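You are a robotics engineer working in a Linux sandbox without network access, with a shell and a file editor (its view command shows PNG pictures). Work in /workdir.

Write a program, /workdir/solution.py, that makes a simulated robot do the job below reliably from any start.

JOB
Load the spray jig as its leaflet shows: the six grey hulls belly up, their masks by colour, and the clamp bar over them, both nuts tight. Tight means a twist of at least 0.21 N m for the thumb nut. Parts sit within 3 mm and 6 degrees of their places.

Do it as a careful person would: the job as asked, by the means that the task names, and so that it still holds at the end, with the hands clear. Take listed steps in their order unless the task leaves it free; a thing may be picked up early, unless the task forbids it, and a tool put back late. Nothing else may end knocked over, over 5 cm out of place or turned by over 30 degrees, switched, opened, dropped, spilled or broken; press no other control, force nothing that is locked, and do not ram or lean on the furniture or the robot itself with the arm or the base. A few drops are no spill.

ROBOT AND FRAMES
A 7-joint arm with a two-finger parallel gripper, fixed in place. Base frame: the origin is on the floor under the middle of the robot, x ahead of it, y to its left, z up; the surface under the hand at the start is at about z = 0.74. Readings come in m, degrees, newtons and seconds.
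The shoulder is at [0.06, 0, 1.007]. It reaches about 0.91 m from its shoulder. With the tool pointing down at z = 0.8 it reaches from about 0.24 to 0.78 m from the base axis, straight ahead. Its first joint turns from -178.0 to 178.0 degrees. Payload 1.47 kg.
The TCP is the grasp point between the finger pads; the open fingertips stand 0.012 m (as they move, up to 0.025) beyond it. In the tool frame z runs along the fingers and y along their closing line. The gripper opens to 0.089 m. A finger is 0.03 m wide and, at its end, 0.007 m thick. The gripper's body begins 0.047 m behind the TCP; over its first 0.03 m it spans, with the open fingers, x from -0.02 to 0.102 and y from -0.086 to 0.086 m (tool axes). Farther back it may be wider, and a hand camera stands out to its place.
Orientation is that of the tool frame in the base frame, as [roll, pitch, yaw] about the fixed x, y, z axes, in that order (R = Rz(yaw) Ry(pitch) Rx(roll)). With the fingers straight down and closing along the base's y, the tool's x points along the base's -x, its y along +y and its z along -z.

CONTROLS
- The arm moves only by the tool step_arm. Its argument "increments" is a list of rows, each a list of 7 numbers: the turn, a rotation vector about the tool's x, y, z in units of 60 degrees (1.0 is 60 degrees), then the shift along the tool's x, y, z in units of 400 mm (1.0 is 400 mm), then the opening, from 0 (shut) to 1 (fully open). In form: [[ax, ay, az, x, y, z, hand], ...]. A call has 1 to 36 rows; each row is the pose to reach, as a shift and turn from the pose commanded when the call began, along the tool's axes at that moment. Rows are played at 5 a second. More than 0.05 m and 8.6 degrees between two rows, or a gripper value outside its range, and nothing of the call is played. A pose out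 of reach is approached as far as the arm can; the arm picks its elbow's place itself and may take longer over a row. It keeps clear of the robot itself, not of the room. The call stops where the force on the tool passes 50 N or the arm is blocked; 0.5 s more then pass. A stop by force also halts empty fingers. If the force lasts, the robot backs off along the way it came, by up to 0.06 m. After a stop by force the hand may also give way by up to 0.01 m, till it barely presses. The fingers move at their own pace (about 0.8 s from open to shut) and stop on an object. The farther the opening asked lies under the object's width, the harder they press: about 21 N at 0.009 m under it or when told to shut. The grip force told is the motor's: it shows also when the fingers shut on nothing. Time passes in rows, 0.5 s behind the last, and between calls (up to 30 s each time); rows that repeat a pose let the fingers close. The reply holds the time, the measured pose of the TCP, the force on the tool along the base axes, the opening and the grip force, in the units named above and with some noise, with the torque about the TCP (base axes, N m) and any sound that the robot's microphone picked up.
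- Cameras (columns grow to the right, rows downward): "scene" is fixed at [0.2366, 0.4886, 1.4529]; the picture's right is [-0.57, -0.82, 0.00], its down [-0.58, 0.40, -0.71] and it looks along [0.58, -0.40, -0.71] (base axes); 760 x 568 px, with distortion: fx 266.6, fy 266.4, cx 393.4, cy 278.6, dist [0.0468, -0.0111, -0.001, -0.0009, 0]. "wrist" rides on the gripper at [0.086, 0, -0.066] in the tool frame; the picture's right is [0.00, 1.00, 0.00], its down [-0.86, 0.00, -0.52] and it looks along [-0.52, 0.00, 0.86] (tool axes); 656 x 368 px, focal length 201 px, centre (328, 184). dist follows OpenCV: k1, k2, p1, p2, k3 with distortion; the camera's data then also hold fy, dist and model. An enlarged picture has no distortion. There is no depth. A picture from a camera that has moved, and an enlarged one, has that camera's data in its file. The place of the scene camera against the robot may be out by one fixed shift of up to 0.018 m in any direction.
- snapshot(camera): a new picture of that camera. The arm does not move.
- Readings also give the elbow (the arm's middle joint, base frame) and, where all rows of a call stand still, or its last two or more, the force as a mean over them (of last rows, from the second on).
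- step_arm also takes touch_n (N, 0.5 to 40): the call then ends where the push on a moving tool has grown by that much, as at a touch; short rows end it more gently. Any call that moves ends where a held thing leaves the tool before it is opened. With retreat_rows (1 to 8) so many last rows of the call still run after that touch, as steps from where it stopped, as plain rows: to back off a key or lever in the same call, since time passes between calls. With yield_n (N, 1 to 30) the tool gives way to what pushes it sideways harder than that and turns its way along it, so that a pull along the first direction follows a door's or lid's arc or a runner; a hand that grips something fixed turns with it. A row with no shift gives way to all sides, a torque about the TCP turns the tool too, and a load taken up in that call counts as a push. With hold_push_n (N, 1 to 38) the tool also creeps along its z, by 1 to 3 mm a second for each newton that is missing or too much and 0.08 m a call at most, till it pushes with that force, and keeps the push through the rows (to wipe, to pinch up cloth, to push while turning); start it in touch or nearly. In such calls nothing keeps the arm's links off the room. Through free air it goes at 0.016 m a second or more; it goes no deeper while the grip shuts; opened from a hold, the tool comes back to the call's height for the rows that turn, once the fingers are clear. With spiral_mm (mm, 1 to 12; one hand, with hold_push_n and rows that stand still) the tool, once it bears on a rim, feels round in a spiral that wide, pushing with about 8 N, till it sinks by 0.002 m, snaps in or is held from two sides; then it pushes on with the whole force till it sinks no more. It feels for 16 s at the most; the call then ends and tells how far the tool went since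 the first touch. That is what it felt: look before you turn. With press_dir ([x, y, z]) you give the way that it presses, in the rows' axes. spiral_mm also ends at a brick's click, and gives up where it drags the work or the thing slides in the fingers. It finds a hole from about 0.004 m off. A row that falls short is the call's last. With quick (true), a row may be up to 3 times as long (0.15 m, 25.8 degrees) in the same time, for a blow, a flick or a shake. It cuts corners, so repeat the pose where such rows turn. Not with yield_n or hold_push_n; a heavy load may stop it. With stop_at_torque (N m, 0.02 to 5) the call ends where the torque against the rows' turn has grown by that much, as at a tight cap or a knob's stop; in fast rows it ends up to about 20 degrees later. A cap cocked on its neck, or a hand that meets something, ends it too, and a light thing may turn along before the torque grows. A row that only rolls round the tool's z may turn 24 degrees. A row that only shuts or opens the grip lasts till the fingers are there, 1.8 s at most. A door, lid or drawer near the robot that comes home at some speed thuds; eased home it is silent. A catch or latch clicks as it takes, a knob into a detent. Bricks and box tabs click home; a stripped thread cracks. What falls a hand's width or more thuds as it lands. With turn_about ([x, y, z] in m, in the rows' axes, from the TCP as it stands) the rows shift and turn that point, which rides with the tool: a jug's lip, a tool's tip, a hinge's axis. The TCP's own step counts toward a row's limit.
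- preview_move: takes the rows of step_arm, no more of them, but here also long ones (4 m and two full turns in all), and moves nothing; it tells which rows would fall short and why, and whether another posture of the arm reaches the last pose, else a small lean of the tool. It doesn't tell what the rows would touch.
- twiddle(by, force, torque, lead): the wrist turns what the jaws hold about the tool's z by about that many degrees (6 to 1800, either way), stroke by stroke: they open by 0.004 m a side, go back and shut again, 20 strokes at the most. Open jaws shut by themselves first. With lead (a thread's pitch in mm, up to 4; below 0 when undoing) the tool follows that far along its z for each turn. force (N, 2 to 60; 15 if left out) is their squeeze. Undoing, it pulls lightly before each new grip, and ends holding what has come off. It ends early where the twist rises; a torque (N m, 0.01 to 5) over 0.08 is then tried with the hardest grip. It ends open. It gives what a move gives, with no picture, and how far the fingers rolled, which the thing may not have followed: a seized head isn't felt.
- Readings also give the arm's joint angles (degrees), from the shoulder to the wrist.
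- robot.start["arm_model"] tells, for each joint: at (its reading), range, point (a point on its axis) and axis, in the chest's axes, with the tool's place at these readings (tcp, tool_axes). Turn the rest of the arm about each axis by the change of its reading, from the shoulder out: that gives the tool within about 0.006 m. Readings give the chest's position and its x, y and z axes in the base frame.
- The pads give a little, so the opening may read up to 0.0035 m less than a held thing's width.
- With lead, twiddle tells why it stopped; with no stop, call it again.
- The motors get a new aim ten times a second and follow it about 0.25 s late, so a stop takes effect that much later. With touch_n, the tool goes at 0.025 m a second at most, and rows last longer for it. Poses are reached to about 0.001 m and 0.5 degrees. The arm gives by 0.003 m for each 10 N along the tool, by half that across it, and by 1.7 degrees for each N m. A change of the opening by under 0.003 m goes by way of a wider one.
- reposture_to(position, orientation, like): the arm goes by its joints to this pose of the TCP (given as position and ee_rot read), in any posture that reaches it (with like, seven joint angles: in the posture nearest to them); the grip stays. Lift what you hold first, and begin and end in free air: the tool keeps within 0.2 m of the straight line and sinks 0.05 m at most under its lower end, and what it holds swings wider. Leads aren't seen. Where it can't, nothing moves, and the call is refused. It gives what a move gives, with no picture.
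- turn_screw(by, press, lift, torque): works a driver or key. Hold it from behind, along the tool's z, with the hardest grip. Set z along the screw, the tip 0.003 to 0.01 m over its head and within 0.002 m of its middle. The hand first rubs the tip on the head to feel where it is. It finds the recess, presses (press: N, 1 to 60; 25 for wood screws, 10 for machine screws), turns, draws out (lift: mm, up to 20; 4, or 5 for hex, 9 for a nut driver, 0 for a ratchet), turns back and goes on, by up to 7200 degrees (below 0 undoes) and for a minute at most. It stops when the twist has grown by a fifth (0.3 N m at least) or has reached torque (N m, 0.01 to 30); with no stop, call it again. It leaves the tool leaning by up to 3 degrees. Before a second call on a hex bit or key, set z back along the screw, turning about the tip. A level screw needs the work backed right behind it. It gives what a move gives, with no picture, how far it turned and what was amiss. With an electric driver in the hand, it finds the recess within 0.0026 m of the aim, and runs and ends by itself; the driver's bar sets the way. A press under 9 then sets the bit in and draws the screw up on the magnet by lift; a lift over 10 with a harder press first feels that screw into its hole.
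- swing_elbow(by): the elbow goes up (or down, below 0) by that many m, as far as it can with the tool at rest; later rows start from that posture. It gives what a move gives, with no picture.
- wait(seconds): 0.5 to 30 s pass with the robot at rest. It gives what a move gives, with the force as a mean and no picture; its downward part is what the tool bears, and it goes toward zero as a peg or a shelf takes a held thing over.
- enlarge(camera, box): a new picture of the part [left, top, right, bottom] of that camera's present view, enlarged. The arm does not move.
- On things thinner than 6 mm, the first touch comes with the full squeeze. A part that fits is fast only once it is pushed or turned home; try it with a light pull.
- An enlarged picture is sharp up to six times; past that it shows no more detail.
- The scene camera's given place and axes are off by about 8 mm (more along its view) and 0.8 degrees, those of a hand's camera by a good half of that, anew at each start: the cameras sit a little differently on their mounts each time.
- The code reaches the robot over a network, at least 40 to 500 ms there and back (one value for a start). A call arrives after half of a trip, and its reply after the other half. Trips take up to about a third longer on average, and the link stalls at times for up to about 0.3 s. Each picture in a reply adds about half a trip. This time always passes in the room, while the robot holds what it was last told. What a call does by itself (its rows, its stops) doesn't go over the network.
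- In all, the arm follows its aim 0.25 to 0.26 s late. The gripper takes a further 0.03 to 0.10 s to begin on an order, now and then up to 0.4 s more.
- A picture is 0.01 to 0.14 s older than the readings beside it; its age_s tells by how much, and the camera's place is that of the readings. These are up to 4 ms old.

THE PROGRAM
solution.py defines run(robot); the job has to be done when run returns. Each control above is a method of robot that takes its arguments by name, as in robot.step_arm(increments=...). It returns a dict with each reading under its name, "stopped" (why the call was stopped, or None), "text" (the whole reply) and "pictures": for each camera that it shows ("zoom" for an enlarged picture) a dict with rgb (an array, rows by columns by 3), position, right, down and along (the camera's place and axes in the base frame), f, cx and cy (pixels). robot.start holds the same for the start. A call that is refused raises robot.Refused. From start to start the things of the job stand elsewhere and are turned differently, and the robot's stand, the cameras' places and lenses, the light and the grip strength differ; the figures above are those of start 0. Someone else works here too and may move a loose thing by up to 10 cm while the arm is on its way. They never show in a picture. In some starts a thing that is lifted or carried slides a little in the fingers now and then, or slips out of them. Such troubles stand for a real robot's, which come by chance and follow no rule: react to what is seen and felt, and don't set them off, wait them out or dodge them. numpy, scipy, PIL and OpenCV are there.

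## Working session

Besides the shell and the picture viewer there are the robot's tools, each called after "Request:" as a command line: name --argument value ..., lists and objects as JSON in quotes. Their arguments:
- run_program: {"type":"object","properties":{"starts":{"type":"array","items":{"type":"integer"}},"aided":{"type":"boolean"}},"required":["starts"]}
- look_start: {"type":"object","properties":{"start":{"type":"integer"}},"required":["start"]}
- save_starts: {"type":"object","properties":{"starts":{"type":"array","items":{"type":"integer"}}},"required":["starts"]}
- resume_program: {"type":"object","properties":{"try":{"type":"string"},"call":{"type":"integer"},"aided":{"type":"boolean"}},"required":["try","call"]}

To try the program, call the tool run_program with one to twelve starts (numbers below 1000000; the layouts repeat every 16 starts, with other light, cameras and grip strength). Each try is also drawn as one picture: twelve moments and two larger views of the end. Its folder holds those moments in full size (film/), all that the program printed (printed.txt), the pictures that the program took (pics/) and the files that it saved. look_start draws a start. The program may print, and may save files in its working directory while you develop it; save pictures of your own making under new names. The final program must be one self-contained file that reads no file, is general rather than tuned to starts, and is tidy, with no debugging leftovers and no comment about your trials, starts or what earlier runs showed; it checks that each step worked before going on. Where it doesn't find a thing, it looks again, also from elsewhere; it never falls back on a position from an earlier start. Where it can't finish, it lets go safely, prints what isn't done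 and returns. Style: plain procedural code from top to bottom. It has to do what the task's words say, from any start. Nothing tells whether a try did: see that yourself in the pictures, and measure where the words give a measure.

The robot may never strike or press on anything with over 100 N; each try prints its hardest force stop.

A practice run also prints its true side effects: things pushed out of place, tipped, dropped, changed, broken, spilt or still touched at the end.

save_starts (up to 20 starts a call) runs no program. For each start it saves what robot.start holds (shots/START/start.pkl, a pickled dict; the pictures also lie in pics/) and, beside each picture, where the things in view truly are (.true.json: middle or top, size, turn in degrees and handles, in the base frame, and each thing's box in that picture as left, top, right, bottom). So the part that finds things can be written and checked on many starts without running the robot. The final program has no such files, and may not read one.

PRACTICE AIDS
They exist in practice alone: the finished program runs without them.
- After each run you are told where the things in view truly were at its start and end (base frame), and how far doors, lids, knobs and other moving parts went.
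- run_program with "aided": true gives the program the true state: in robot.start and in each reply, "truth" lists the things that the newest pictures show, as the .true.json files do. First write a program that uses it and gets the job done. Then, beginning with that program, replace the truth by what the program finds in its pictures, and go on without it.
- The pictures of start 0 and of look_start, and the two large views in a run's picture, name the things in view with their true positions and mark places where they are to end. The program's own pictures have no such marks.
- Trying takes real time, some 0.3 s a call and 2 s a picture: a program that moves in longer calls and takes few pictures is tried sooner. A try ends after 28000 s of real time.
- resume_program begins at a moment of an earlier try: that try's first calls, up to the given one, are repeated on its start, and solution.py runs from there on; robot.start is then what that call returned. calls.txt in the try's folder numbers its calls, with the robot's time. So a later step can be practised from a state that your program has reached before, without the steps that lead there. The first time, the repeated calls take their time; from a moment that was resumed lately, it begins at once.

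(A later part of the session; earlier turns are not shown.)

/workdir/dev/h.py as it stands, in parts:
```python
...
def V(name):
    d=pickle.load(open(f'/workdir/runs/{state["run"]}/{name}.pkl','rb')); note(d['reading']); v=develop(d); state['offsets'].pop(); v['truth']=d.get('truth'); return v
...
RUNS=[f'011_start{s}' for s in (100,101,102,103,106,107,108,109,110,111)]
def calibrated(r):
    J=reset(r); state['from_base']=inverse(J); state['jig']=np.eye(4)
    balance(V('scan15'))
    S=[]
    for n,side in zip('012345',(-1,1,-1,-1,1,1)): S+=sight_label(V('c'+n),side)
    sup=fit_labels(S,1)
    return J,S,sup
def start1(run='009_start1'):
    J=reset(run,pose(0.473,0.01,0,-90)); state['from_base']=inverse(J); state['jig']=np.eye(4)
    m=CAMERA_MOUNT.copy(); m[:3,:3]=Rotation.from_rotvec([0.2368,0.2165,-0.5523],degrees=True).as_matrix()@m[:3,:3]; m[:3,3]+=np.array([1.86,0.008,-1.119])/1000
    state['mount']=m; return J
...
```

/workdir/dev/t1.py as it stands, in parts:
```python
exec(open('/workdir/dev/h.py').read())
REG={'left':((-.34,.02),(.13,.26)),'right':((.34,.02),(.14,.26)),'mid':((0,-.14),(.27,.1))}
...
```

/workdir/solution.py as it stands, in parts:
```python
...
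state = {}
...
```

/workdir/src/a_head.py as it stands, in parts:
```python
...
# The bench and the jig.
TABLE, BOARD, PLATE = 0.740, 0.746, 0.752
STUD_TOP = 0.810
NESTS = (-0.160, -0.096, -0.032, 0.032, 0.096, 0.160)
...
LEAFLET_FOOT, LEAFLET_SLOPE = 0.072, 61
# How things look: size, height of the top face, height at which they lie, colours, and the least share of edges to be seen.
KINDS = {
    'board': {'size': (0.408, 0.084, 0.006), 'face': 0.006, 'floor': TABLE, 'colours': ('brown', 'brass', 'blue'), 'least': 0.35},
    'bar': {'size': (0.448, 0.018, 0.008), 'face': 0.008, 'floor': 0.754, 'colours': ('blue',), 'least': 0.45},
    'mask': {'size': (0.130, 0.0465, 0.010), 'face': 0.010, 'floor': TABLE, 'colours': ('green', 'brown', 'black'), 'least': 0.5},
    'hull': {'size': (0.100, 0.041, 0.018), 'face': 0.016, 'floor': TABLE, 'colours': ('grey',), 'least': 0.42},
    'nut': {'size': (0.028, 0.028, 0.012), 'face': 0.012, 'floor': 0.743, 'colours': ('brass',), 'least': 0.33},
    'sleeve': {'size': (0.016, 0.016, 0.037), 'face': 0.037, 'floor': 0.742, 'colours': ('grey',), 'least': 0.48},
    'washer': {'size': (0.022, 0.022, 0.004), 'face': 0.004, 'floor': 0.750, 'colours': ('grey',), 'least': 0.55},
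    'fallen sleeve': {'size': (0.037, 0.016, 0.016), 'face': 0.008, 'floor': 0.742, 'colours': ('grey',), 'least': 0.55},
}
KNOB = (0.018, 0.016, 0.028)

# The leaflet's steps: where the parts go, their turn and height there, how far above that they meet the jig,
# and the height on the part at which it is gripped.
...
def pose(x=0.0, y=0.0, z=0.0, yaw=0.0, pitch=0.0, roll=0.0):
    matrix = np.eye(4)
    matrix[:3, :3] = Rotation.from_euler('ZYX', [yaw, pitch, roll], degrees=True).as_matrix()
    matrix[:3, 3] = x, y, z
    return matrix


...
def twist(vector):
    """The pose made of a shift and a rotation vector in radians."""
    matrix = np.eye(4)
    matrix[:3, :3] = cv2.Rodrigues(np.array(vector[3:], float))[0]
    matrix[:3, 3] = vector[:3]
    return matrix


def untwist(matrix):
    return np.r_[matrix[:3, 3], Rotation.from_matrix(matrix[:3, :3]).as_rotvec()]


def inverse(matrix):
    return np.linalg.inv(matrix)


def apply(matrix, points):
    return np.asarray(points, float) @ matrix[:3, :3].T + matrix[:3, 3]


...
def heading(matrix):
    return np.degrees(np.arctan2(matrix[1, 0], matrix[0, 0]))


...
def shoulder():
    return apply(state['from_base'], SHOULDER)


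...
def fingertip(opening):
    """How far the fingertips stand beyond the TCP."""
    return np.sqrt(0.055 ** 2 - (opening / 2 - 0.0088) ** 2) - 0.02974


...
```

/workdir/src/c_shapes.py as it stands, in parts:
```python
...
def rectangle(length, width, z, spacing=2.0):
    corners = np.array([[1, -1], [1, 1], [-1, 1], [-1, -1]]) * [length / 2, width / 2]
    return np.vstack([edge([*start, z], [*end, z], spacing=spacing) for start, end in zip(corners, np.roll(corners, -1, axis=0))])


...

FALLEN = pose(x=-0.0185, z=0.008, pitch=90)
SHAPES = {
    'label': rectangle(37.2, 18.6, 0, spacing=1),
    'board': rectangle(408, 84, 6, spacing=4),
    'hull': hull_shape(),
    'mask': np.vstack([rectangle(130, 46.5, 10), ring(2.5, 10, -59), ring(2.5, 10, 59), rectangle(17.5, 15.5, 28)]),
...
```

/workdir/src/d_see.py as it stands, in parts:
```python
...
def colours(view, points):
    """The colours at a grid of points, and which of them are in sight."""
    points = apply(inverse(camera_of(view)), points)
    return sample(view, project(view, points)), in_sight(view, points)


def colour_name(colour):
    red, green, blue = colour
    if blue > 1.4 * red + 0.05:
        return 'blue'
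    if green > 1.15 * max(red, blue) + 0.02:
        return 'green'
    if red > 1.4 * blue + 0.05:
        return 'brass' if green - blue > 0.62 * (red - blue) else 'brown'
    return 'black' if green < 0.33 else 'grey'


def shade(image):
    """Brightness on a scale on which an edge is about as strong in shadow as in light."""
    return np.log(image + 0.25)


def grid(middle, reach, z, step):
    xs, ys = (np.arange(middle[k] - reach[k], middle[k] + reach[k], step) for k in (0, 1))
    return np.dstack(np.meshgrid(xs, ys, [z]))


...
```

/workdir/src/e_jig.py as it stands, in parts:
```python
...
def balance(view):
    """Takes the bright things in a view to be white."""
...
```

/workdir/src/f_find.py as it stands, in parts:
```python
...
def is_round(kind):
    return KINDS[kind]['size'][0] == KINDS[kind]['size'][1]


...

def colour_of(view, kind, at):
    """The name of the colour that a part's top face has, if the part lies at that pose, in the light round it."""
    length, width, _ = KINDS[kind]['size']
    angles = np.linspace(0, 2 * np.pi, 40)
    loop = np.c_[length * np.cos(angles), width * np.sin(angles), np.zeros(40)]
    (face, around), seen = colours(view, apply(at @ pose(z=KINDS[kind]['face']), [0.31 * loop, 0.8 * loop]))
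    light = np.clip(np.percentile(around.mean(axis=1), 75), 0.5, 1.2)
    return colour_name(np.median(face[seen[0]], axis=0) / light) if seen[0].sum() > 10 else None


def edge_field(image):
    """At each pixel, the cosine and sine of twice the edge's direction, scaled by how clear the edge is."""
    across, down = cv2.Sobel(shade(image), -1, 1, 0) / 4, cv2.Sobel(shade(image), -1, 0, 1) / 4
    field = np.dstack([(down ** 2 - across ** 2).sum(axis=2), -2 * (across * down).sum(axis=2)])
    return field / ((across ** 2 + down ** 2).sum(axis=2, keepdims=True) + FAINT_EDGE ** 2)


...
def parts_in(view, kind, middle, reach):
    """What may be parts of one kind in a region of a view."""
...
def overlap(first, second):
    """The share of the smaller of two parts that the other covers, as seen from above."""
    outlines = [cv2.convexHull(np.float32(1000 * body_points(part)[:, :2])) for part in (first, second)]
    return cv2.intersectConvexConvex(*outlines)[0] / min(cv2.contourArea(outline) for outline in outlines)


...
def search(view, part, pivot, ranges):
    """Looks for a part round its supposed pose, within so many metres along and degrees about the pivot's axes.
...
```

View /workdir/v.png

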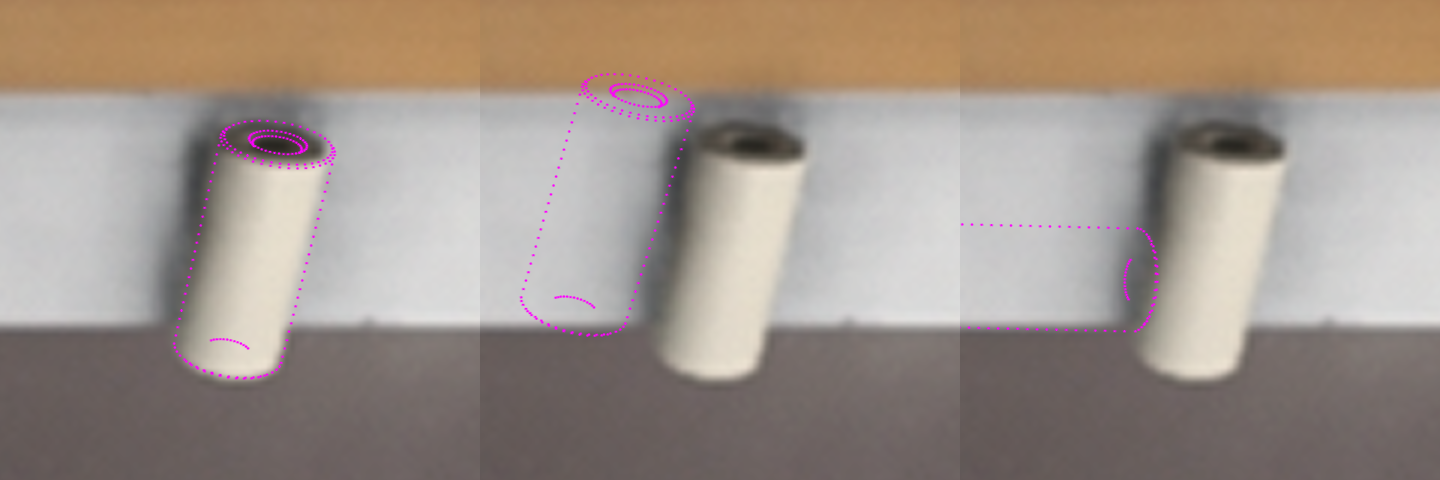

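```bash
cd /workdir; python - <<'E'
s=open('src/f_find.py').read()
old=s[s.index('def colour_of'):s.index('def edge_field')]
new='''def colour_of(view, kind, at):
    """The name of the colour that a part's top face has, if the part lies at that pose, in the light round it."""
    angles = np.linspace(0, 2 * np.pi, 40)
    loop = np.c_[np.cos(angles), np.sin(angles), np.zeros(40)]
    loop = loop / np.linalg.norm(loop, 2 if is_round(kind) else np.inf, axis=1, keepdims=True) * KINDS[kind]['size']
    (face, around), seen = colours(view, apply(at @ pose(z=KINDS[kind]['face']), [0.36 * loop, 0.8 * loop]))
    light = np.clip(np.percentile(around.mean(axis=1), 75), 0.5, 1.2)
    state['c']=np.median(face, axis=0) / light
    return colour_name(np.median(face[seen[0]], axis=0) / light) if seen[0].mean() > 0.8 else None


'''
s=s.replace(old,new); open('src/f_find.py','w').write(s)
E
cat > dev/t2.py <<'E'
exec(open('/workdir/dev/h.py').read())
REG={'left':((-.34,.02),(.13,.26)),'right':((.34,.02),(.14,.26)),'mid':((0,-.14),(.27,.1))}
KINDS['fallen sleeve']['least']=.45
from collections import defaultdict
R=defaultdict(list)
for r in RUNS:
    J,S,sup=calibrated(r); parts=[]
    for n,(m,re) in REG.items():
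        v=V(n); balance(v)
        for kind in KINDS:
            if kind in('bar','board') and n!='mid': continue
            for p in parts_in(v,kind,m,re): colour_of(v,kind,p['pose']); p['c']=state['c']; parts.append(p)
    kept=[]
    for p in sorted(parts,key=lambda p:(list(KINDS).index(p['kind']),-p['support'])):
        if all(overlap(p,q)<0.25 or (q['kind']=='board')!=(p['kind']=='board') for q in kept): kept.append(p); R[p['kind']+' '+p['colour']].append([int(r[-3:]),p['support'],*p['c'],p['c'][0]/p['c'][2],p['c'][1]/p['c'][0],*p['pose'][:3,3]*1000])
for k,a in R.items():
    a=np.array(a); print(k,len(a),a.min(0)[1:7],a.max(0)[1:7])
    if k[:4] in('boar','fall','slee'): print(a)
E
python dev/t2.py
```

```text
board brown 9 [0.36 0.76 0.58 0.41 1.03 0.76] [0.68 1.4  1.07 0.93 1.91 0.98]
[[ 100.      0.49    0.86    0.66    0.47    1.81    0.77  110.97 -171.84  740.  ]
 [ 101.      0.68    0.96    0.94    0.93    1.03    0.98 -130.48 -172.19  740.  ]
 [ 102.      0.48    0.98    0.84    0.6     1.63    0.85   -0.08 -172.51  740.  ]
 [ 103.      0.51    1.4     1.07    0.74    1.89    0.77    0.04 -172.3   740.  ]
 [ 107.      0.36    0.76    0.58    0.41    1.86    0.77   62.32 -159.05  740.  ]
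 [ 108.      0.49    1.22    0.98    0.69    1.76    0.81   -0.07 -172.17  740.  ]
 [ 109.      0.51    0.96    0.77    0.5     1.91    0.8    -3.03 -171.95  740.  ]
 [ 110.      0.46    0.89    0.67    0.47    1.89    0.76   -0.13 -166.49  740.  ]
 [ 111.      0.51    0.89    0.74    0.53    1.67    0.83   21.01 -173.14  740.  ]]
bar blue 10 [0.64 0.29 0.44 0.67 0.4  1.36] [0.78 0.4  0.64 1.02 0.5  1.59]
mask black 20 [0.64 0.18 0.18 0.18 0.94 0.96] [0.9  0.24 0.23 0.23 1.04 1.04]
mask brown 20 [0.74 0.46 0.29 0.18 2.37 0.61] [0.88 0.55 0.34 0.21 2.88 0.65]
mask green 20 [0.77 0.27 0.36 0.2  1.34 1.29] [0.87 0.39 0.5  0.27 1.49 1.35]
hull grey 60 [0.54 0.48 0.48 0.46 0.99 0.98] [0.82 0.69 0.68 0.67 1.04 1.01]
nut brass 20 [0.42 0.65 0.48 0.12 2.81 0.72] [0.74 1.45 1.1  0.48 5.66 0.81]
sleeve grey 20 [0.48 0.42 0.41 0.41 1.02 0.96] [0.88 2.34 2.26 2.1  1.14 0.99]
[[ 100.      0.78    1.24    1.19    1.09    1.13    0.96 -257.24   47.37  740.26]
 [ 100.      0.68    1.07    1.04    0.95    1.13    0.97  -78.62 -169.67  741.7 ]
 [ 101.      0.74    1.71    1.65    1.51    1.13    0.96 -139.14 -153.14  743.43]
 [ 101.      0.68    1.12    1.08    1.      1.12    0.96 -419.33  -10.74  737.28]
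 [ 102.      0.79    2.01    1.93    1.79    1.13    0.96   31.18 -206.01  740.57]
 [ 102.      0.65    1.07    1.03    0.95    1.13    0.96 -255.05 -151.32  738.91]
 [ 103.      0.79    1.26    1.21    1.14    1.11    0.96 -253.64 -109.22  738.78]
 [ 103.      0.74    1.15    1.11    1.03    1.12    0.97  240.72 -145.63  739.48]
 [ 106.      0.77    1.38    1.33    1.24    1.11    0.97 -284.19 -133.45  739.93]
 [ 106.      0.71    1.18    1.15    1.07    1.11    0.97  236.52 -170.73  740.1 ]
 [ 107.      0.67    1.18    1.14    1.05    1.13    0.96 -267.4     4.5   738.37]
 [ 108.      0.88    2.33    2.26    2.09    1.11    0.97  323.27 -201.12  740.65]
 [ 108.      0.85    1.63    1.56    1.43    1.14    0.96 -111.54 -202.08  740.97]
 [ 108.      0.48    0.42    0.41    0.41    1.02    0.99 -287.62  -76.02  740.64]
 [ 109.      0.6     1.1     1.07    0.99    1.11    0.97  172.89 -157.43  740.36]
 [ 109.      0.58    1.11    1.07    0.99    1.13    0.97 -196.19 -160.18  741.47]
 [ 110.      0.86    2.15    2.07    1.9     1.13    0.96  100.67 -203.45  740.74]
 [ 110.      0.85    2.34    2.26    2.07    1.13    0.96 -304.12 -206.17  740.44]
 [ 111.      0.81    2.32    2.24    2.1     1.1     0.97  337.99 -203.11  741.08]
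 [ 111.      0.66    1.04    1.01    0.94    1.12    0.96 -270.67 -164.31  739.63]]
washer grey 22 [0.56 0.72 0.7  0.68 1.02 0.96] [0.88 2.16 2.07 1.93 1.12 1.  ]
fallen sleeve grey 74 [0.45 0.66 0.57 0.57 0.98 0.71] [0.6  1.59 1.52 1.41 1.39 1.01]
[[ 100.      0.55    0.95    0.9     0.91    1.04    0.96  192.55  -83.7   742.  ]
 [ 100.      0.54    0.91    0.91    0.91    0.99    1.   -164.73  -75.79  742.  ]
 [ 100.      0.54    1.01    1.01    1.01    1.      1.   -348.97   90.29  742.  ]
 [ 100.      0.52    0.81    0.8     0.8     1.01    0.99 -213.82  -83.9   742.  ]
 [ 100.      0.52    0.92    0.92    0.93    0.99    1.    216.29  -83.79  742.  ]
 [ 100.      0.51    0.88    0.79    0.79    1.11    0.9  -191.43  -83.72  742.  ]
 [ 100.      0.48    0.95    0.92    0.89    1.07    0.97 -465.82  204.27  742.  ]
 [ 101.      0.47    1.01    1.01    1.02    0.99    1.01 -163.93  -80.05  742.  ]
 [ 101.      0.47    0.91    0.89    0.86    1.05    0.97 -465.16  201.89  742.  ]
 [ 102.      0.53    0.85    0.84    0.85    1.      0.99 -212.02  -84.15  742.  ]
 [ 102.      0.53    0.91    0.92    0.93    0.98    1.01 -163.75  -76.07  742.  ]
 [ 102.      0.52    0.9     0.9     0.91    0.99    1.    211.34  -83.5   742.  ]
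 [ 102.      0.5     0.89    0.84    0.85    1.05    0.94 -192.76  -84.03  742.  ]
 [ 102.      0.49    0.89    0.83    0.83    1.07    0.93  191.9   -83.38  742.  ]
 [ 102.      0.47    1.02    1.02    1.03    1.      1.    321.14  -48.52  742.  ]
 [ 102.      0.46    1.02    1.02    1.03    1.      1.    355.35  -49.7   742.  ]
 [ 103.      0.56    0.93    0.94    0.94    0.99    1.   -163.84  -76.46  742.  ]
 [ 103.      0.54    0.84    0.84    0.85    0.99    1.    209.86  -84.31  742.  ]
 [ 103.      0.53    0.86    0.85    0.86    1.      1.   -312.46  -41.82  742.  ]
 [ 103.      0.5     0.88    0.86    0.85    1.03    0.98  197.89  -85.37  742.  ]
 [ 103.      0.49    1.01    1.01    1.01    1.01    1.    247.69   58.21  742.  ]
 [ 103.      0.48    0.83    0.82    0.83    1.01    0.99 -208.43  -84.29  742.  ]
 [ 103.      0.48    0.89    0.82    0.84    1.07    0.92 -192.03  -84.31  742.  ]
 [ 106.      0.6     1.09    1.05    1.06    1.03    0.97  165.26  -72.65  742.  ]
 [ 106.      0.54    0.8     0.8     0.81    0.99    1.   -165.59  -75.97  742.  ]
 [ 106.      0.53    0.72    0.72    0.73    0.99    1.    -97.35  -70.29  742.  ]
 [ 106.      0.5     0.8     0.57    0.57    1.39    0.71 -214.19  -66.55  742.  ]
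 [ 106.      0.5     0.75    0.75    0.75    1.      0.99   30.35  -70.59  742.  ]
 [ 106.      0.49    0.75    0.75    0.76    1.      1.   -243.75   60.23  742.  ]
 [ 106.      0.47    1.02    1.02    1.02    1.      1.    306.42  -48.6   742.  ]
 [ 106.      0.47    1.03    1.03    1.03    1.      1.    327.32  -49.4   742.  ]
 [ 106.      0.46    1.03    1.03    1.03    1.      1.    284.71  -47.97  742.  ]
 [ 106.      0.46    0.83    0.83    0.83    1.      1.   -247.46   -5.16  742.  ]
 [ 107.      0.57    0.98    0.99    0.97    1.01    1.01  165.87  -68.96  742.  ]
 [ 107.      0.55    1.11    1.06    1.08    1.03    0.95  196.49  -71.14  742.  ]
 [ 107.      0.55    1.18    1.12    1.14    1.04    0.95  214.5   -71.18  742.  ]
 [ 107.      0.54    0.67    0.68    0.69    0.98    1.01  -96.23  -70.32  742.  ]
 [ 107.      0.52    1.03    1.      0.97    1.07    0.97 -470.48  209.32  742.  ]
 [ 107.      0.51    1.59    1.52    1.41    1.13    0.96  139.88 -198.    742.  ]
 [ 107.      0.5     0.69    0.69    0.7     0.98    1.01   96.74  -70.3   742.  ]
 [ 107.      0.49    0.82    0.82    0.8     1.03    1.   -343.12  -52.3   742.  ]
 [ 107.      0.48    0.7     0.7     0.71    0.98    1.    -31.61  -70.18  742.  ]
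 [ 107.      0.47    0.77    0.77    0.79    0.98    1.     30.44  -70.11  742.  ]
 [ 108.      0.57    0.93    0.93    0.93    1.      1.   -164.26  -76.27  742.  ]
 [ 108.      0.55    0.84    0.8     0.81    1.04    0.95 -210.66  -84.44  742.  ]
 [ 108.      0.55    0.92    0.85    0.86    1.07    0.93  191.78  -84.38  742.  ]
 [ 108.      0.5     0.84    0.84    0.84    1.      1.    210.13  -84.43  742.  ]
 [ 108.      0.5     0.96    0.9     0.9     1.06    0.94 -191.64  -84.34  742.  ]
 [ 108.      0.49    0.99    1.      0.99    1.      1.    302.83  103.52  742.  ]
 [ 108.      0.47    0.99    0.99    0.99    1.      1.    322.46  103.14  742.  ]
 [ 108.      0.47    0.84    0.83    0.83    1.      0.99 -251.54    0.48  742.  ]
 [ 109.      0.54    1.14    1.05    1.07    1.07    0.92  204.97  -77.49  742.  ]
 [ 109.      0.52    1.24    1.22    1.24    1.      0.99  167.03  -72.51  742.  ]
 [ 109.      0.49    0.94    0.94    0.94    0.99    1.01 -192.5   -83.9   742.  ]
 [ 109.      0.49    0.76    0.76    0.77    1.      1.    -74.81  -87.84  742.  ]
 [ 109.      0.48    0.91    0.91    0.91    1.      1.   -393.09  -39.04  742.  ]
 [ 109.      0.47    0.85    0.86    0.85    1.      1.   -354.72  102.    742.  ]
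 [ 109.      0.47    0.72    0.72    0.72    1.      1.01  -49.06  -87.62  742.  ]
 [ 109.      0.47    0.85    0.86    0.86    0.99    1.01 -120.77  -88.06  742.  ]
 [ 109.      0.46    0.66    0.66    0.66    1.      1.     -1.52  -87.75  742.  ]
 [ 109.      0.45    0.68    0.68    0.69    1.      1.    -19.03  -87.71  742.  ]
 [ 110.      0.6     0.9     0.9     0.9     1.      1.   -292.67  -34.92  742.  ]
 [ 110.      0.6     0.92    0.92    0.93    0.99    1.   -164.73  -77.03  742.  ]
 [ 110.      0.55    0.96    0.91    0.9     1.06    0.95  194.93  -84.87  742.  ]
 [ 110.      0.54    0.83    0.84    0.82    1.02    1.   -326.96  -37.19  742.  ]
 [ 110.      0.52    0.86    0.84    0.85    1.02    0.98 -208.29  -84.91  742.  ]
 [ 110.      0.49    0.83    0.81    0.82    1.      0.98  213.17  -85.82  742.  ]
 [ 110.      0.47    0.96    0.96    0.97    0.99    1.    380.91  -53.11  742.  ]
 [ 110.      0.46    0.93    0.88    0.88    1.05    0.95 -191.9   -84.84  742.  ]
 [ 111.      0.57    0.88    0.88    0.88    1.01    0.99   31.67  -88.42  742.  ]
 [ 111.      0.54    0.71    0.71    0.71    1.      1.     15.79  -88.31  742.  ]
 [ 111.      0.54    0.85    0.86    0.85    1.      1.01 -164.78  -70.7   742.  ]
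 [ 111.      0.51    0.98    0.99    1.      0.99    1.01  192.48  -89.06  742.  ]
 [ 111.      0.48    0.87    0.86    0.86    1.02    0.99 -304.96  -44.55  742.  ]]
board brass 2 [0.48 0.7  0.57 0.37 1.67 0.82] [0.56 1.35 1.17 0.81 1.89 0.87]
[[ 106.      0.48    1.35    1.17    0.81    1.67    0.87  -17.19 -172.7   740.  ]
 [ 107.      0.56    0.7     0.57    0.37    1.89    0.82  -75.   -214.97  740.  ]]
```

```bash
cd /workdir; python - <<'E'
s=open('src/f_find.py').read()
s=s.replace("    state['c']=np.median(face, axis=0) / light\n","")
open('src/f_find.py','w').write(s)
s=open('src/d_see.py').read()
old=s[s.index('def colour_name'):s.index('def shade')]
new='''def colour_name(colour):
    red, green, blue = colour
    if blue > 1.4 * red + 0.05:
        return 'blue'
    if green > 1.13 * max(red, blue) + 0.01:
        return 'green'
    if red > 1.4 * blue + 0.05:
        return 'brown' if green < 0.685 * red else 'brass' if red > 2.3 * blue else 'wood'
    if green < 0.35:
        return 'black'
    return 'cream' if red > 1.075 * blue and green > 1.035 * blue else 'grey'


'''
s=s.replace(old,new); open('src/d_see.py','w').write(s)
s=open('src/a_head.py').read()
old=s[s.index('KINDS = {'):s.index('# The leaflet\'s steps')]
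new='''KINDS = {
    'bar': {'size': (0.448, 0.018, 0.008), 'face': 0.008, 'floor': 0.754, 'colours': ('blue',), 'least': 0.45},
    'mask': {'size': (0.130, 0.0465, 0.010), 'face': 0.010, 'floor': TABLE, 'colours': ('green', 'brown', 'black'), 'least': 0.5},
    'hull': {'size': (0.100, 0.041, 0.018), 'face': 0.016, 'floor': TABLE, 'colours': ('grey',), 'least': 0.42},
    'nut': {'size': (0.028, 0.028, 0.012), 'face': 0.012, 'floor': 0.743, 'colours': ('brass', 'brown'), 'least': 0.33},
    'sleeve': {'size': (0.016, 0.016, 0.037), 'face': 0.037, 'floor': 0.742, 'colours': ('cream',), 'least': 0.45},
    'washer': {'size': (0.022, 0.022, 0.004), 'face': 0.004, 'floor': 0.750, 'colours': ('grey', 'cream'), 'least': 0.55},
    'fallen sleeve': {'size': (0.037, 0.016, 0.016), 'face': 0.008, 'floor': 0.742, 'colours': ('cream',), 'least': 0.42},
}
KNOB, BOARD = (0.018, 0.016, 0.028), (0.408, 0.084, 0.006)

'''
s=s.replace(old,new).replace("TABLE, BOARD, PLATE = 0.740, 0.746, 0.752","TABLE, PLATE = 0.740, 0.752")
open('src/a_head.py','w').write(s)
s=open('src/c_shapes.py').read()
s=s.replace("    'board': rectangle(408, 84, 6, spacing=4),\n","")
open('src/c_shapes.py','w').write(s)
s=open('src/e_jig.py').read()
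s=s.rstrip('\n')+'''


def largest_patch(points, chosen):
    """The pose, length and width of the largest patch among the chosen points of a grid. The pose's x runs along it."""
    chosen = cv2.morphologyEx(np.uint8(chosen), cv2.MORPH_OPEN, np.ones((3, 3)))
    count, patches, measures, _ = cv2.connectedComponentsWithStats(chosen)
    if count < 2:
        return np.eye(4), 0.0, 0.0
    centre, sides, angle = cv2.minAreaRect(np.float32(1000 * points[patches == 1 + np.argmax(measures[1:, 4])][:, :2]))
    angle += 90 * (sides[0] < sides[1])
    return pose(centre[0] / 1000, centre[1] / 1000, 0, (angle + 90) % 180 - 90), max(sides) / 1000, min(sides) / 1000


def board_in(view):
    """The pose of the wooden board on which the bar and the washers lie, from its front edge, or None."""
    points = grid((0, -0.15), (0.3, 0.08), TABLE + BOARD[2], 0.001)
    red, green, blue = colours(view, points)[0].transpose(2, 0, 1)
    at, length, width = largest_patch(points, (red > 1.3 * blue) & (red < 2.3 * blue) & (green > 0.7 * red))
    return at @ pose(0, (BOARD[1] - width) / 2, TABLE) if abs(length - BOARD[0]) < 0.02 else None


def mask_colours_in(view):
    """The masks' colours from left to right, read along the blue bar in the leaflet's view from above, or None."""
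    points = grid((0.135, 0.05), (0.085, 0.03), 0, 0.0005)
    red, _, blue = colours(view, apply(LEAFLET, points))[0].transpose(2, 0, 1)
    bar, length, _ = largest_patch(points, blue > 1.4 * red + 0.05)
    names = []
    for nest in NESTS:
        spots = np.vstack([grid((nest, side), (0.019, 0.016), 0, 0.002) for side in (-0.035, 0.035)])
        image, seen = colours(view, apply(LEAFLET @ bar, spots * length / 0.396))
        votes = [colour_name(colour) for colour in image[seen]]
        names += [name for name in KINDS['mask']['colours'] if votes.count(name) > 0.45 * seen.size]
    return names if length > 0.09 and len(names) == len(NESTS) else None


'''
open('src/e_jig.py','w').write(s)
s=open('src/c_shapes.py').read()
s=s.replace("FALLEN = pose(","LEAFLET = pose(0, LEAFLET_FOOT, TABLE, roll=LEAFLET_SLOPE)\nFALLEN = pose(")
open('src/c_shapes.py','w').write(s)
E
cat > dev/t1.py <<'E'
exec(open('/workdir/dev/h.py').read())
REG={'left':((-.34,.02),(.13,.26)),'right':((.34,.02),(.14,.26)),'mid':((0,-.14),(.27,.1))}
out={}
for r in RUNS:
    J,S,sup=calibrated(r); parts=[]; t0=time.time(); vs=[]
    for n,(m,re) in REG.items():
        v=V(n); balance(v); vs.append(v)
        for kind in KINDS:
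            if kind in('bar',) and n!='mid': continue
            for p in parts_in(v,kind,m,re): p['view']=n; parts.append(p)
    b=board_in(v)
    kept=[]
    for p in sorted(parts,key=lambda p:(list(KINDS).index(p['kind']),-p['support'])):
        if all(overlap(p,q)<0.25 for q in kept): kept.append(p)
    print(r[-3:],' | '.join(k[:4]+' '+' '.join('%.2f'%p['support']+(p['colour'][:2] if k in('mask','washer') else '') for p in kept if p['kind']==k) for k in KINDS if k not in('mask','hull')),len(kept))
    print('    ',b[:2,3]*1000,round(heading(b),1),[(inverse(b)@p['pose'])[:2,3]*1000 for p in kept if p['kind'] in('washer','bar')],mask_colours_in(V('leaf')))
    for p in kept:
        if p['kind']=='fallen sleeve': print('    fallen',p['pose'][:3,3]*1000)
    out[r]=(kept,b,state['from_base'])
pickle.dump(out,open('/workdir/dev/surveys.pkl','wb'))
E
python dev/t1.py
```

```text
100 bar 0.72 | nut 0.67 0.53 0.49 0.39 | slee 0.78 0.68 | wash 0.86gr 0.85gr | fall  21
     [   1. -138.] 0.0 [array([-0.19, 28.46]), array([ 24.99, -27.25]), array([-25.47, -26.71])] ['green', 'brown', 'black', 'brown', 'green', 'black']
101 bar 0.67 | nut 0.70 0.53 0.45 | slee 0.74 0.68 | wash 0.81gr 0.76gr | fall  20
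     [ -20.9  -145.34] -0.7 [array([-0.57, 28.08]), array([ 24.99, -27.73]), array([-25.32, -27.33])] ['green', 'brown', 'black', 'brown', 'green', 'black']
102 bar 0.70 | nut 0.66 0.50 0.46 0.39 | slee 0.79 0.65 | wash 0.86gr 0.83gr | fall  21
     [   0. -138.] 0.0 [array([-0.46, 28.36]), array([ 25.24, -27.35]), array([-25.4 , -27.47])] ['green', 'brown', 'black', 'brown', 'green', 'black']
103 bar 0.72 | nut 0.74 0.48 0.44 0.44 | slee 0.79 0.74 | wash 0.86gr 0.74gr | fall  21
     [   0. -138.] 0.0 [array([-0.33, 27.95]), array([ 25.39, -27.65]), array([-25.16, -27.8 ])] ['green', 'brown', 'black', 'brown', 'green', 'black']
106 bar 0.67 | nut 0.66 0.64 0.46 0.40 | slee 0.77 0.71 | wash 0.85gr 0.80gr | fall  21
     [ -16.78 -131.52] -0.6 [array([-0.65, 27.81]), array([ 24.97, -27.55]), array([-25.58, -27.57])] ['green', 'brown', 'black', 'brown', 'green', 'black']
107 bar 0.64 | nut 0.66 0.45 0.42 | slee 0.67 | wash 0.84gr 0.81gr | fall 0.51 20
     [  27.5 -131. ] 0.0 [array([ 0.29, 27.29]), array([ 25.47, -28.56]), array([-25.18, -28.52])] ['green', 'brown', 'black', 'brown', 'green', 'black']
    fallen [ 139.88 -198.    742.  ]
108 bar 0.75 | nut 0.74 0.69 0.49 0.47 | slee 0.88 0.85 | wash 0.87gr 0.86gr 0.56cr | fall  22
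     [   0. -138.] 0.0 [array([-0.03, 27.82]), array([-25.29, -27.48]), array([ 25.14, -27.69]), array([-123.82,  -82.06])] ['green', 'brown', 'black', 'brown', 'green', 'black']
109 bar 0.69 | nut 0.70 0.64 0.43 | slee 0.60 0.58 | wash 0.81gr 0.71gr | fall  20
     [  -3.45 -138.65] 2.0 [array([-0.43, 27.6 ]), array([ 25.05, -28.27]), array([-25.42, -27.61])] ['green', 'brown', 'black', 'brown', 'green', 'black']
110 bar 0.78 | nut 0.72 0.69 0.48 0.47 | slee 0.86 0.85 | wash 0.88gr 0.78gr 0.56cr | fall  22
     [   0. -138.] 0.0 [array([-0.14, 27.3 ]), array([ 25.21, -28.37]), array([-25.35, -27.95]), array([112.11, -83.66])] ['green', 'brown', 'black', 'brown', 'green', 'black']
111 bar 0.73 | nut 0.71 0.69 0.48 0.44 | slee 0.81 0.66 | wash 0.88gr 0.80gr | fall  21
     [  22.03 -141.43] -3.0 [array([ 0.01, 28.06]), array([ 25.31, -27.54]), array([-25.3 , -27.83])] ['green', 'brown', 'black', 'brown', 'green', 'black']
```

```bash
cd /workdir; sed -i "s/'colours': ('brass', 'brown')/'colours': ('brass',)/; s/'colours': ('grey', 'cream')/'colours': ('grey',)/" src/a_head.py; python dev/t1.py | grep -v '^  '; sed -n 1,200p dev/e1.py | grep -n 'pick\|place\|def ' | head -30
cat > dev/t3.py <<'E'
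exec(open('/workdir/dev/h.py').read())
J=start1(); rng=np.random.default_rng(0)
balance(V('hull0_hover'))
GRIPZ={'hull':.7445,'mask':.753,'sleeve':None}
for name in ['hull0','hull2','hull4','mask0','mask1','mask2','mask3','sleeve0','sleeve1','bar','washer0','washer1','nut0','nut1']:
    kind=name.rstrip('0123456789'); v=V(name+'_above'); T=v['tool']
    tip=fingertip(v['opening']); under={'hull':.0045,'mask':.013,'sleeve':.022,'bar':-.0035,'washer':-.0005,'nut':.003}[kind]
    H=pose(z=tip+under,roll=180)
    if kind=='hull': H=H@pose(yaw=180)
    pivot=T@pose(z=tip-0.005)
    ranges=(0 if kind=='bar' else .008,0,.008,0,15,0)
    t0=time.time(); P0,s0=search(v,{'kind':kind,'pose':T@H},pivot,ranges); dt=time.time()-t0
    e=untwist(inverse(T@H)@P0); row=[]
    for k in range(6):
        d=np.r_[rng.uniform(-1,1)*ranges[0]*.8,0,rng.uniform(-1,1)*.006,0,np.radians(rng.uniform(-10,10)),0]
        P,s=search(v,{'kind':kind,'pose':pivot@twist(d)@inverse(pivot)@P0},pivot,ranges)
        x=untwist(inverse(P0)@P); row.append('%.1f/%.1f'%(np.linalg.norm(x[:3])*1000,np.degrees(np.linalg.norm(x[3:5]))))
    print(name,'%.1fs s%.2f'%(dt,s0),e[:3]*1000,np.degrees(e[3:]),*row)
E
python dev/t3.py
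```

```text
100 bar 0.72 | nut 0.67 0.53 | slee 0.78 0.68 | wash 0.86gr 0.85gr | fall  19
101 bar 0.67 | nut 0.70 0.53 | slee 0.74 0.68 | wash 0.81gr 0.76gr | fall  19
102 bar 0.70 | nut 0.66 0.50 | slee 0.79 0.65 | wash 0.86gr 0.83gr | fall  19
103 bar 0.72 | nut 0.74 0.44 | slee 0.79 0.74 | wash 0.86gr 0.74gr | fall  19
106 bar 0.67 | nut 0.66 0.64 | slee 0.77 0.71 | wash 0.85gr 0.80gr | fall 0.50 20
107 bar 0.64 | nut 0.66 0.42 | slee 0.67 | wash 0.84gr 0.81gr | fall 0.51 19
108 bar 0.75 | nut 0.74 0.69 | slee 0.88 0.85 | wash 0.87gr 0.86gr | fall  19
109 bar 0.69 | nut 0.70 0.64 | slee 0.60 0.58 | wash 0.81gr 0.71gr | fall  19
110 bar 0.78 | nut 0.72 0.69 | slee 0.86 0.85 | wash 0.88gr 0.78gr | fall  19
111 bar 0.73 | nut 0.71 0.69 | slee 0.81 0.66 | wash 0.88gr 0.80gr | fall  19
2:def J(x, y): return to_jig([x, y, 0])[:2]
3:def carry(robot, p, R, z=0.86):
8:def pick(robot, name, xy, yaw, ztip, w, wopen, times=2.5):
17:def place(robot, name, xy, yaw, zabove, zend, w, wopen, times=2.5, push=5, let=True):
28:    zoom(robot, name + '_placed', [*xy, zend + 0.01], times)
29:def run(robot):
37:        pick(robot, 'hull%d' % i, J(x, y), a + 90 + (0 if flip else 180), 0.7445, 0.04, 0.054)
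38:        place(robot, 'hull%d' % i, (N[i], 0), 90 if flip else -90, 0.7565 + 0.012, 0.7565, 0.04, 0.05)
42:        pick(robot, 'mask%d' % k, J(x, y), a + 90 + (0 if across else 90), 0.753, 0.017, 0.032, 2)
43:        place(robot, 'mask%d' % k, (N[i], 0), -90 if across else 0 if i < 3 else 180, 0.775 + 0.016, 0.775, 0.017, 0.03, 2)
45:        pick(robot, 'sleeve%d' % i, J(x, y), 90, z + 0.022, 0.016, 0.034, 5)
51:        place(robot, 'sleeve%d' % i, (X, 0), (180, 0)[i], 0.815 + 0.022, 0.752 + 0.022, 0.016, 0.03, 4)
53:    pick(robot, 'bar', (a + b) / 2, np.degrees(np.arctan2(*(b - a)[::-1])), 0.7505, 0.018, 0.032, 2)
54:    place(robot, 'bar', (0, 0), 0, 0.816 - 0.0035, 0.789 - 0.0035, 0.018, 0.028, 2)
56:        pick(robot, 'washer%d' % i, J(x, y), 90, 0.7525, 0.022, 0.034, 5)
57:        place(robot, 'washer%d' % i, ((-0.212, 0.212)[i], 0), (180, 0)[i], 0.816, 0.7965, 0.022, 0.03, 5)
59:        pick(robot, 'nut%d' % i, J(x, y), 90, z + 0.003, 0.028, 0.042, 5)
61:        place(robot, 'nut%d' % i, (X, 0), 90, 0.818, 0.804, 0.028, 0.04, 5, let=False)
hull0 0.1s s0.63 [-2.24  0.06 -2.17] [ 0.09 -0.29 -0.06] 0.2/0.2 0.1/0.2 0.1/0.2 0.2/0.2 0.2/0.2 0.3/0.2
hull2 0.1s s0.67 [-1.06  0.06 -1.19] [ 0.11 -0.18  0.02] 0.1/0.2 0.0/0.0 0.2/0.1 0.1/0.0 0.1/0.0 0.1/0.1
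hull4 0.1s s0.67 [-0.23  0.07 -1.02] [ 0.16 -0.05 -0.07] 0.3/0.2 0.1/0.1 0.1/0.1 0.2/0.1 0.1/0.2 0.1/0.2
mask0 0.1s s0.86 [ 1.91 -0.05 -2.79] [-0.    0.89 -0.08] 0.1/0.0 0.1/0.0 0.3/0.0 0.2/0.0 0.4/0.0 0.1/0.0
mask1 0.1s s0.87 [ 0.24 -0.04  1.45] [ 0.01  0.27 -0.04] 0.3/0.1 0.3/0.0 0.1/0.1 0.9/0.0 0.1/0.0 1.1/0.0
mask2 0.1s s0.37 [3.56 0.12 5.9 ] [ 0.23 14.9  -0.27] 0.8/0.2 1.1/0.2 2.3/0.5 1.5/0.2 2.6/0.5 3.2/0.6
mask3 0.1s s0.38 [-2.95 -0.14  5.67] [-0.36 12.16 -0.04] 0.2/0.2 11.0/4.1 7.4/4.1 10.1/1.4 0.2/0.2 3.3/5.0
sleeve0 0.1s s0.70 [0.88 0.01 0.35] [ 0.09 -0.29 -0.  ] 0.2/0.0 0.0/0.1 0.1/0.0 0.1/0.1 0.1/0.2 0.1/0.1
sleeve1 0.1s s0.72 [ 0.89  0.14 -1.75] [ 0.38 -0.45  0.01] 0.6/0.0 0.3/0.1 0.4/0.1 0.2/0.1 0.1/0.0 0.2/0.1
bar 0.0s s0.79 [-0.   -0.05 -0.28] [ 0.01  0.12 -0.01] 0.5/0.2 0.4/0.2 0.2/0.5 0.6/0.4 0.6/0.2 0.5/0.1
washer0 0.1s s0.85 [ 0.71 -0.03 -0.78] [0.05 0.18 0.  ] 0.3/0.2 0.5/0.4 0.8/0.6 0.7/0.5 0.0/0.0 1.2/0.9
washer1 0.1s s0.77 [ 0.5  -0.12 -0.92] [-0.77 -0.09  0.  ] 0.0/0.0 0.2/0.2 0.3/0.2 0.5/0.3 0.4/0.3 0.6/0.3
nut0 0.1s s0.60 [ 1.21 -0.05  0.16] [-0.13  0.09  0.  ] 0.1/0.1 0.0/0.0 0.1/0.1 0.0/0.0 0.2/0.2 0.2/0.2
nut1 0.1s s0.60 [ 0.63 -0.02  0.12] [ 0.05  0.13 -0.  ] 0.1/0.1 0.5/0.3 0.2/0.1 0.0/0.1 0.1/0.1 0.2/0.2
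```

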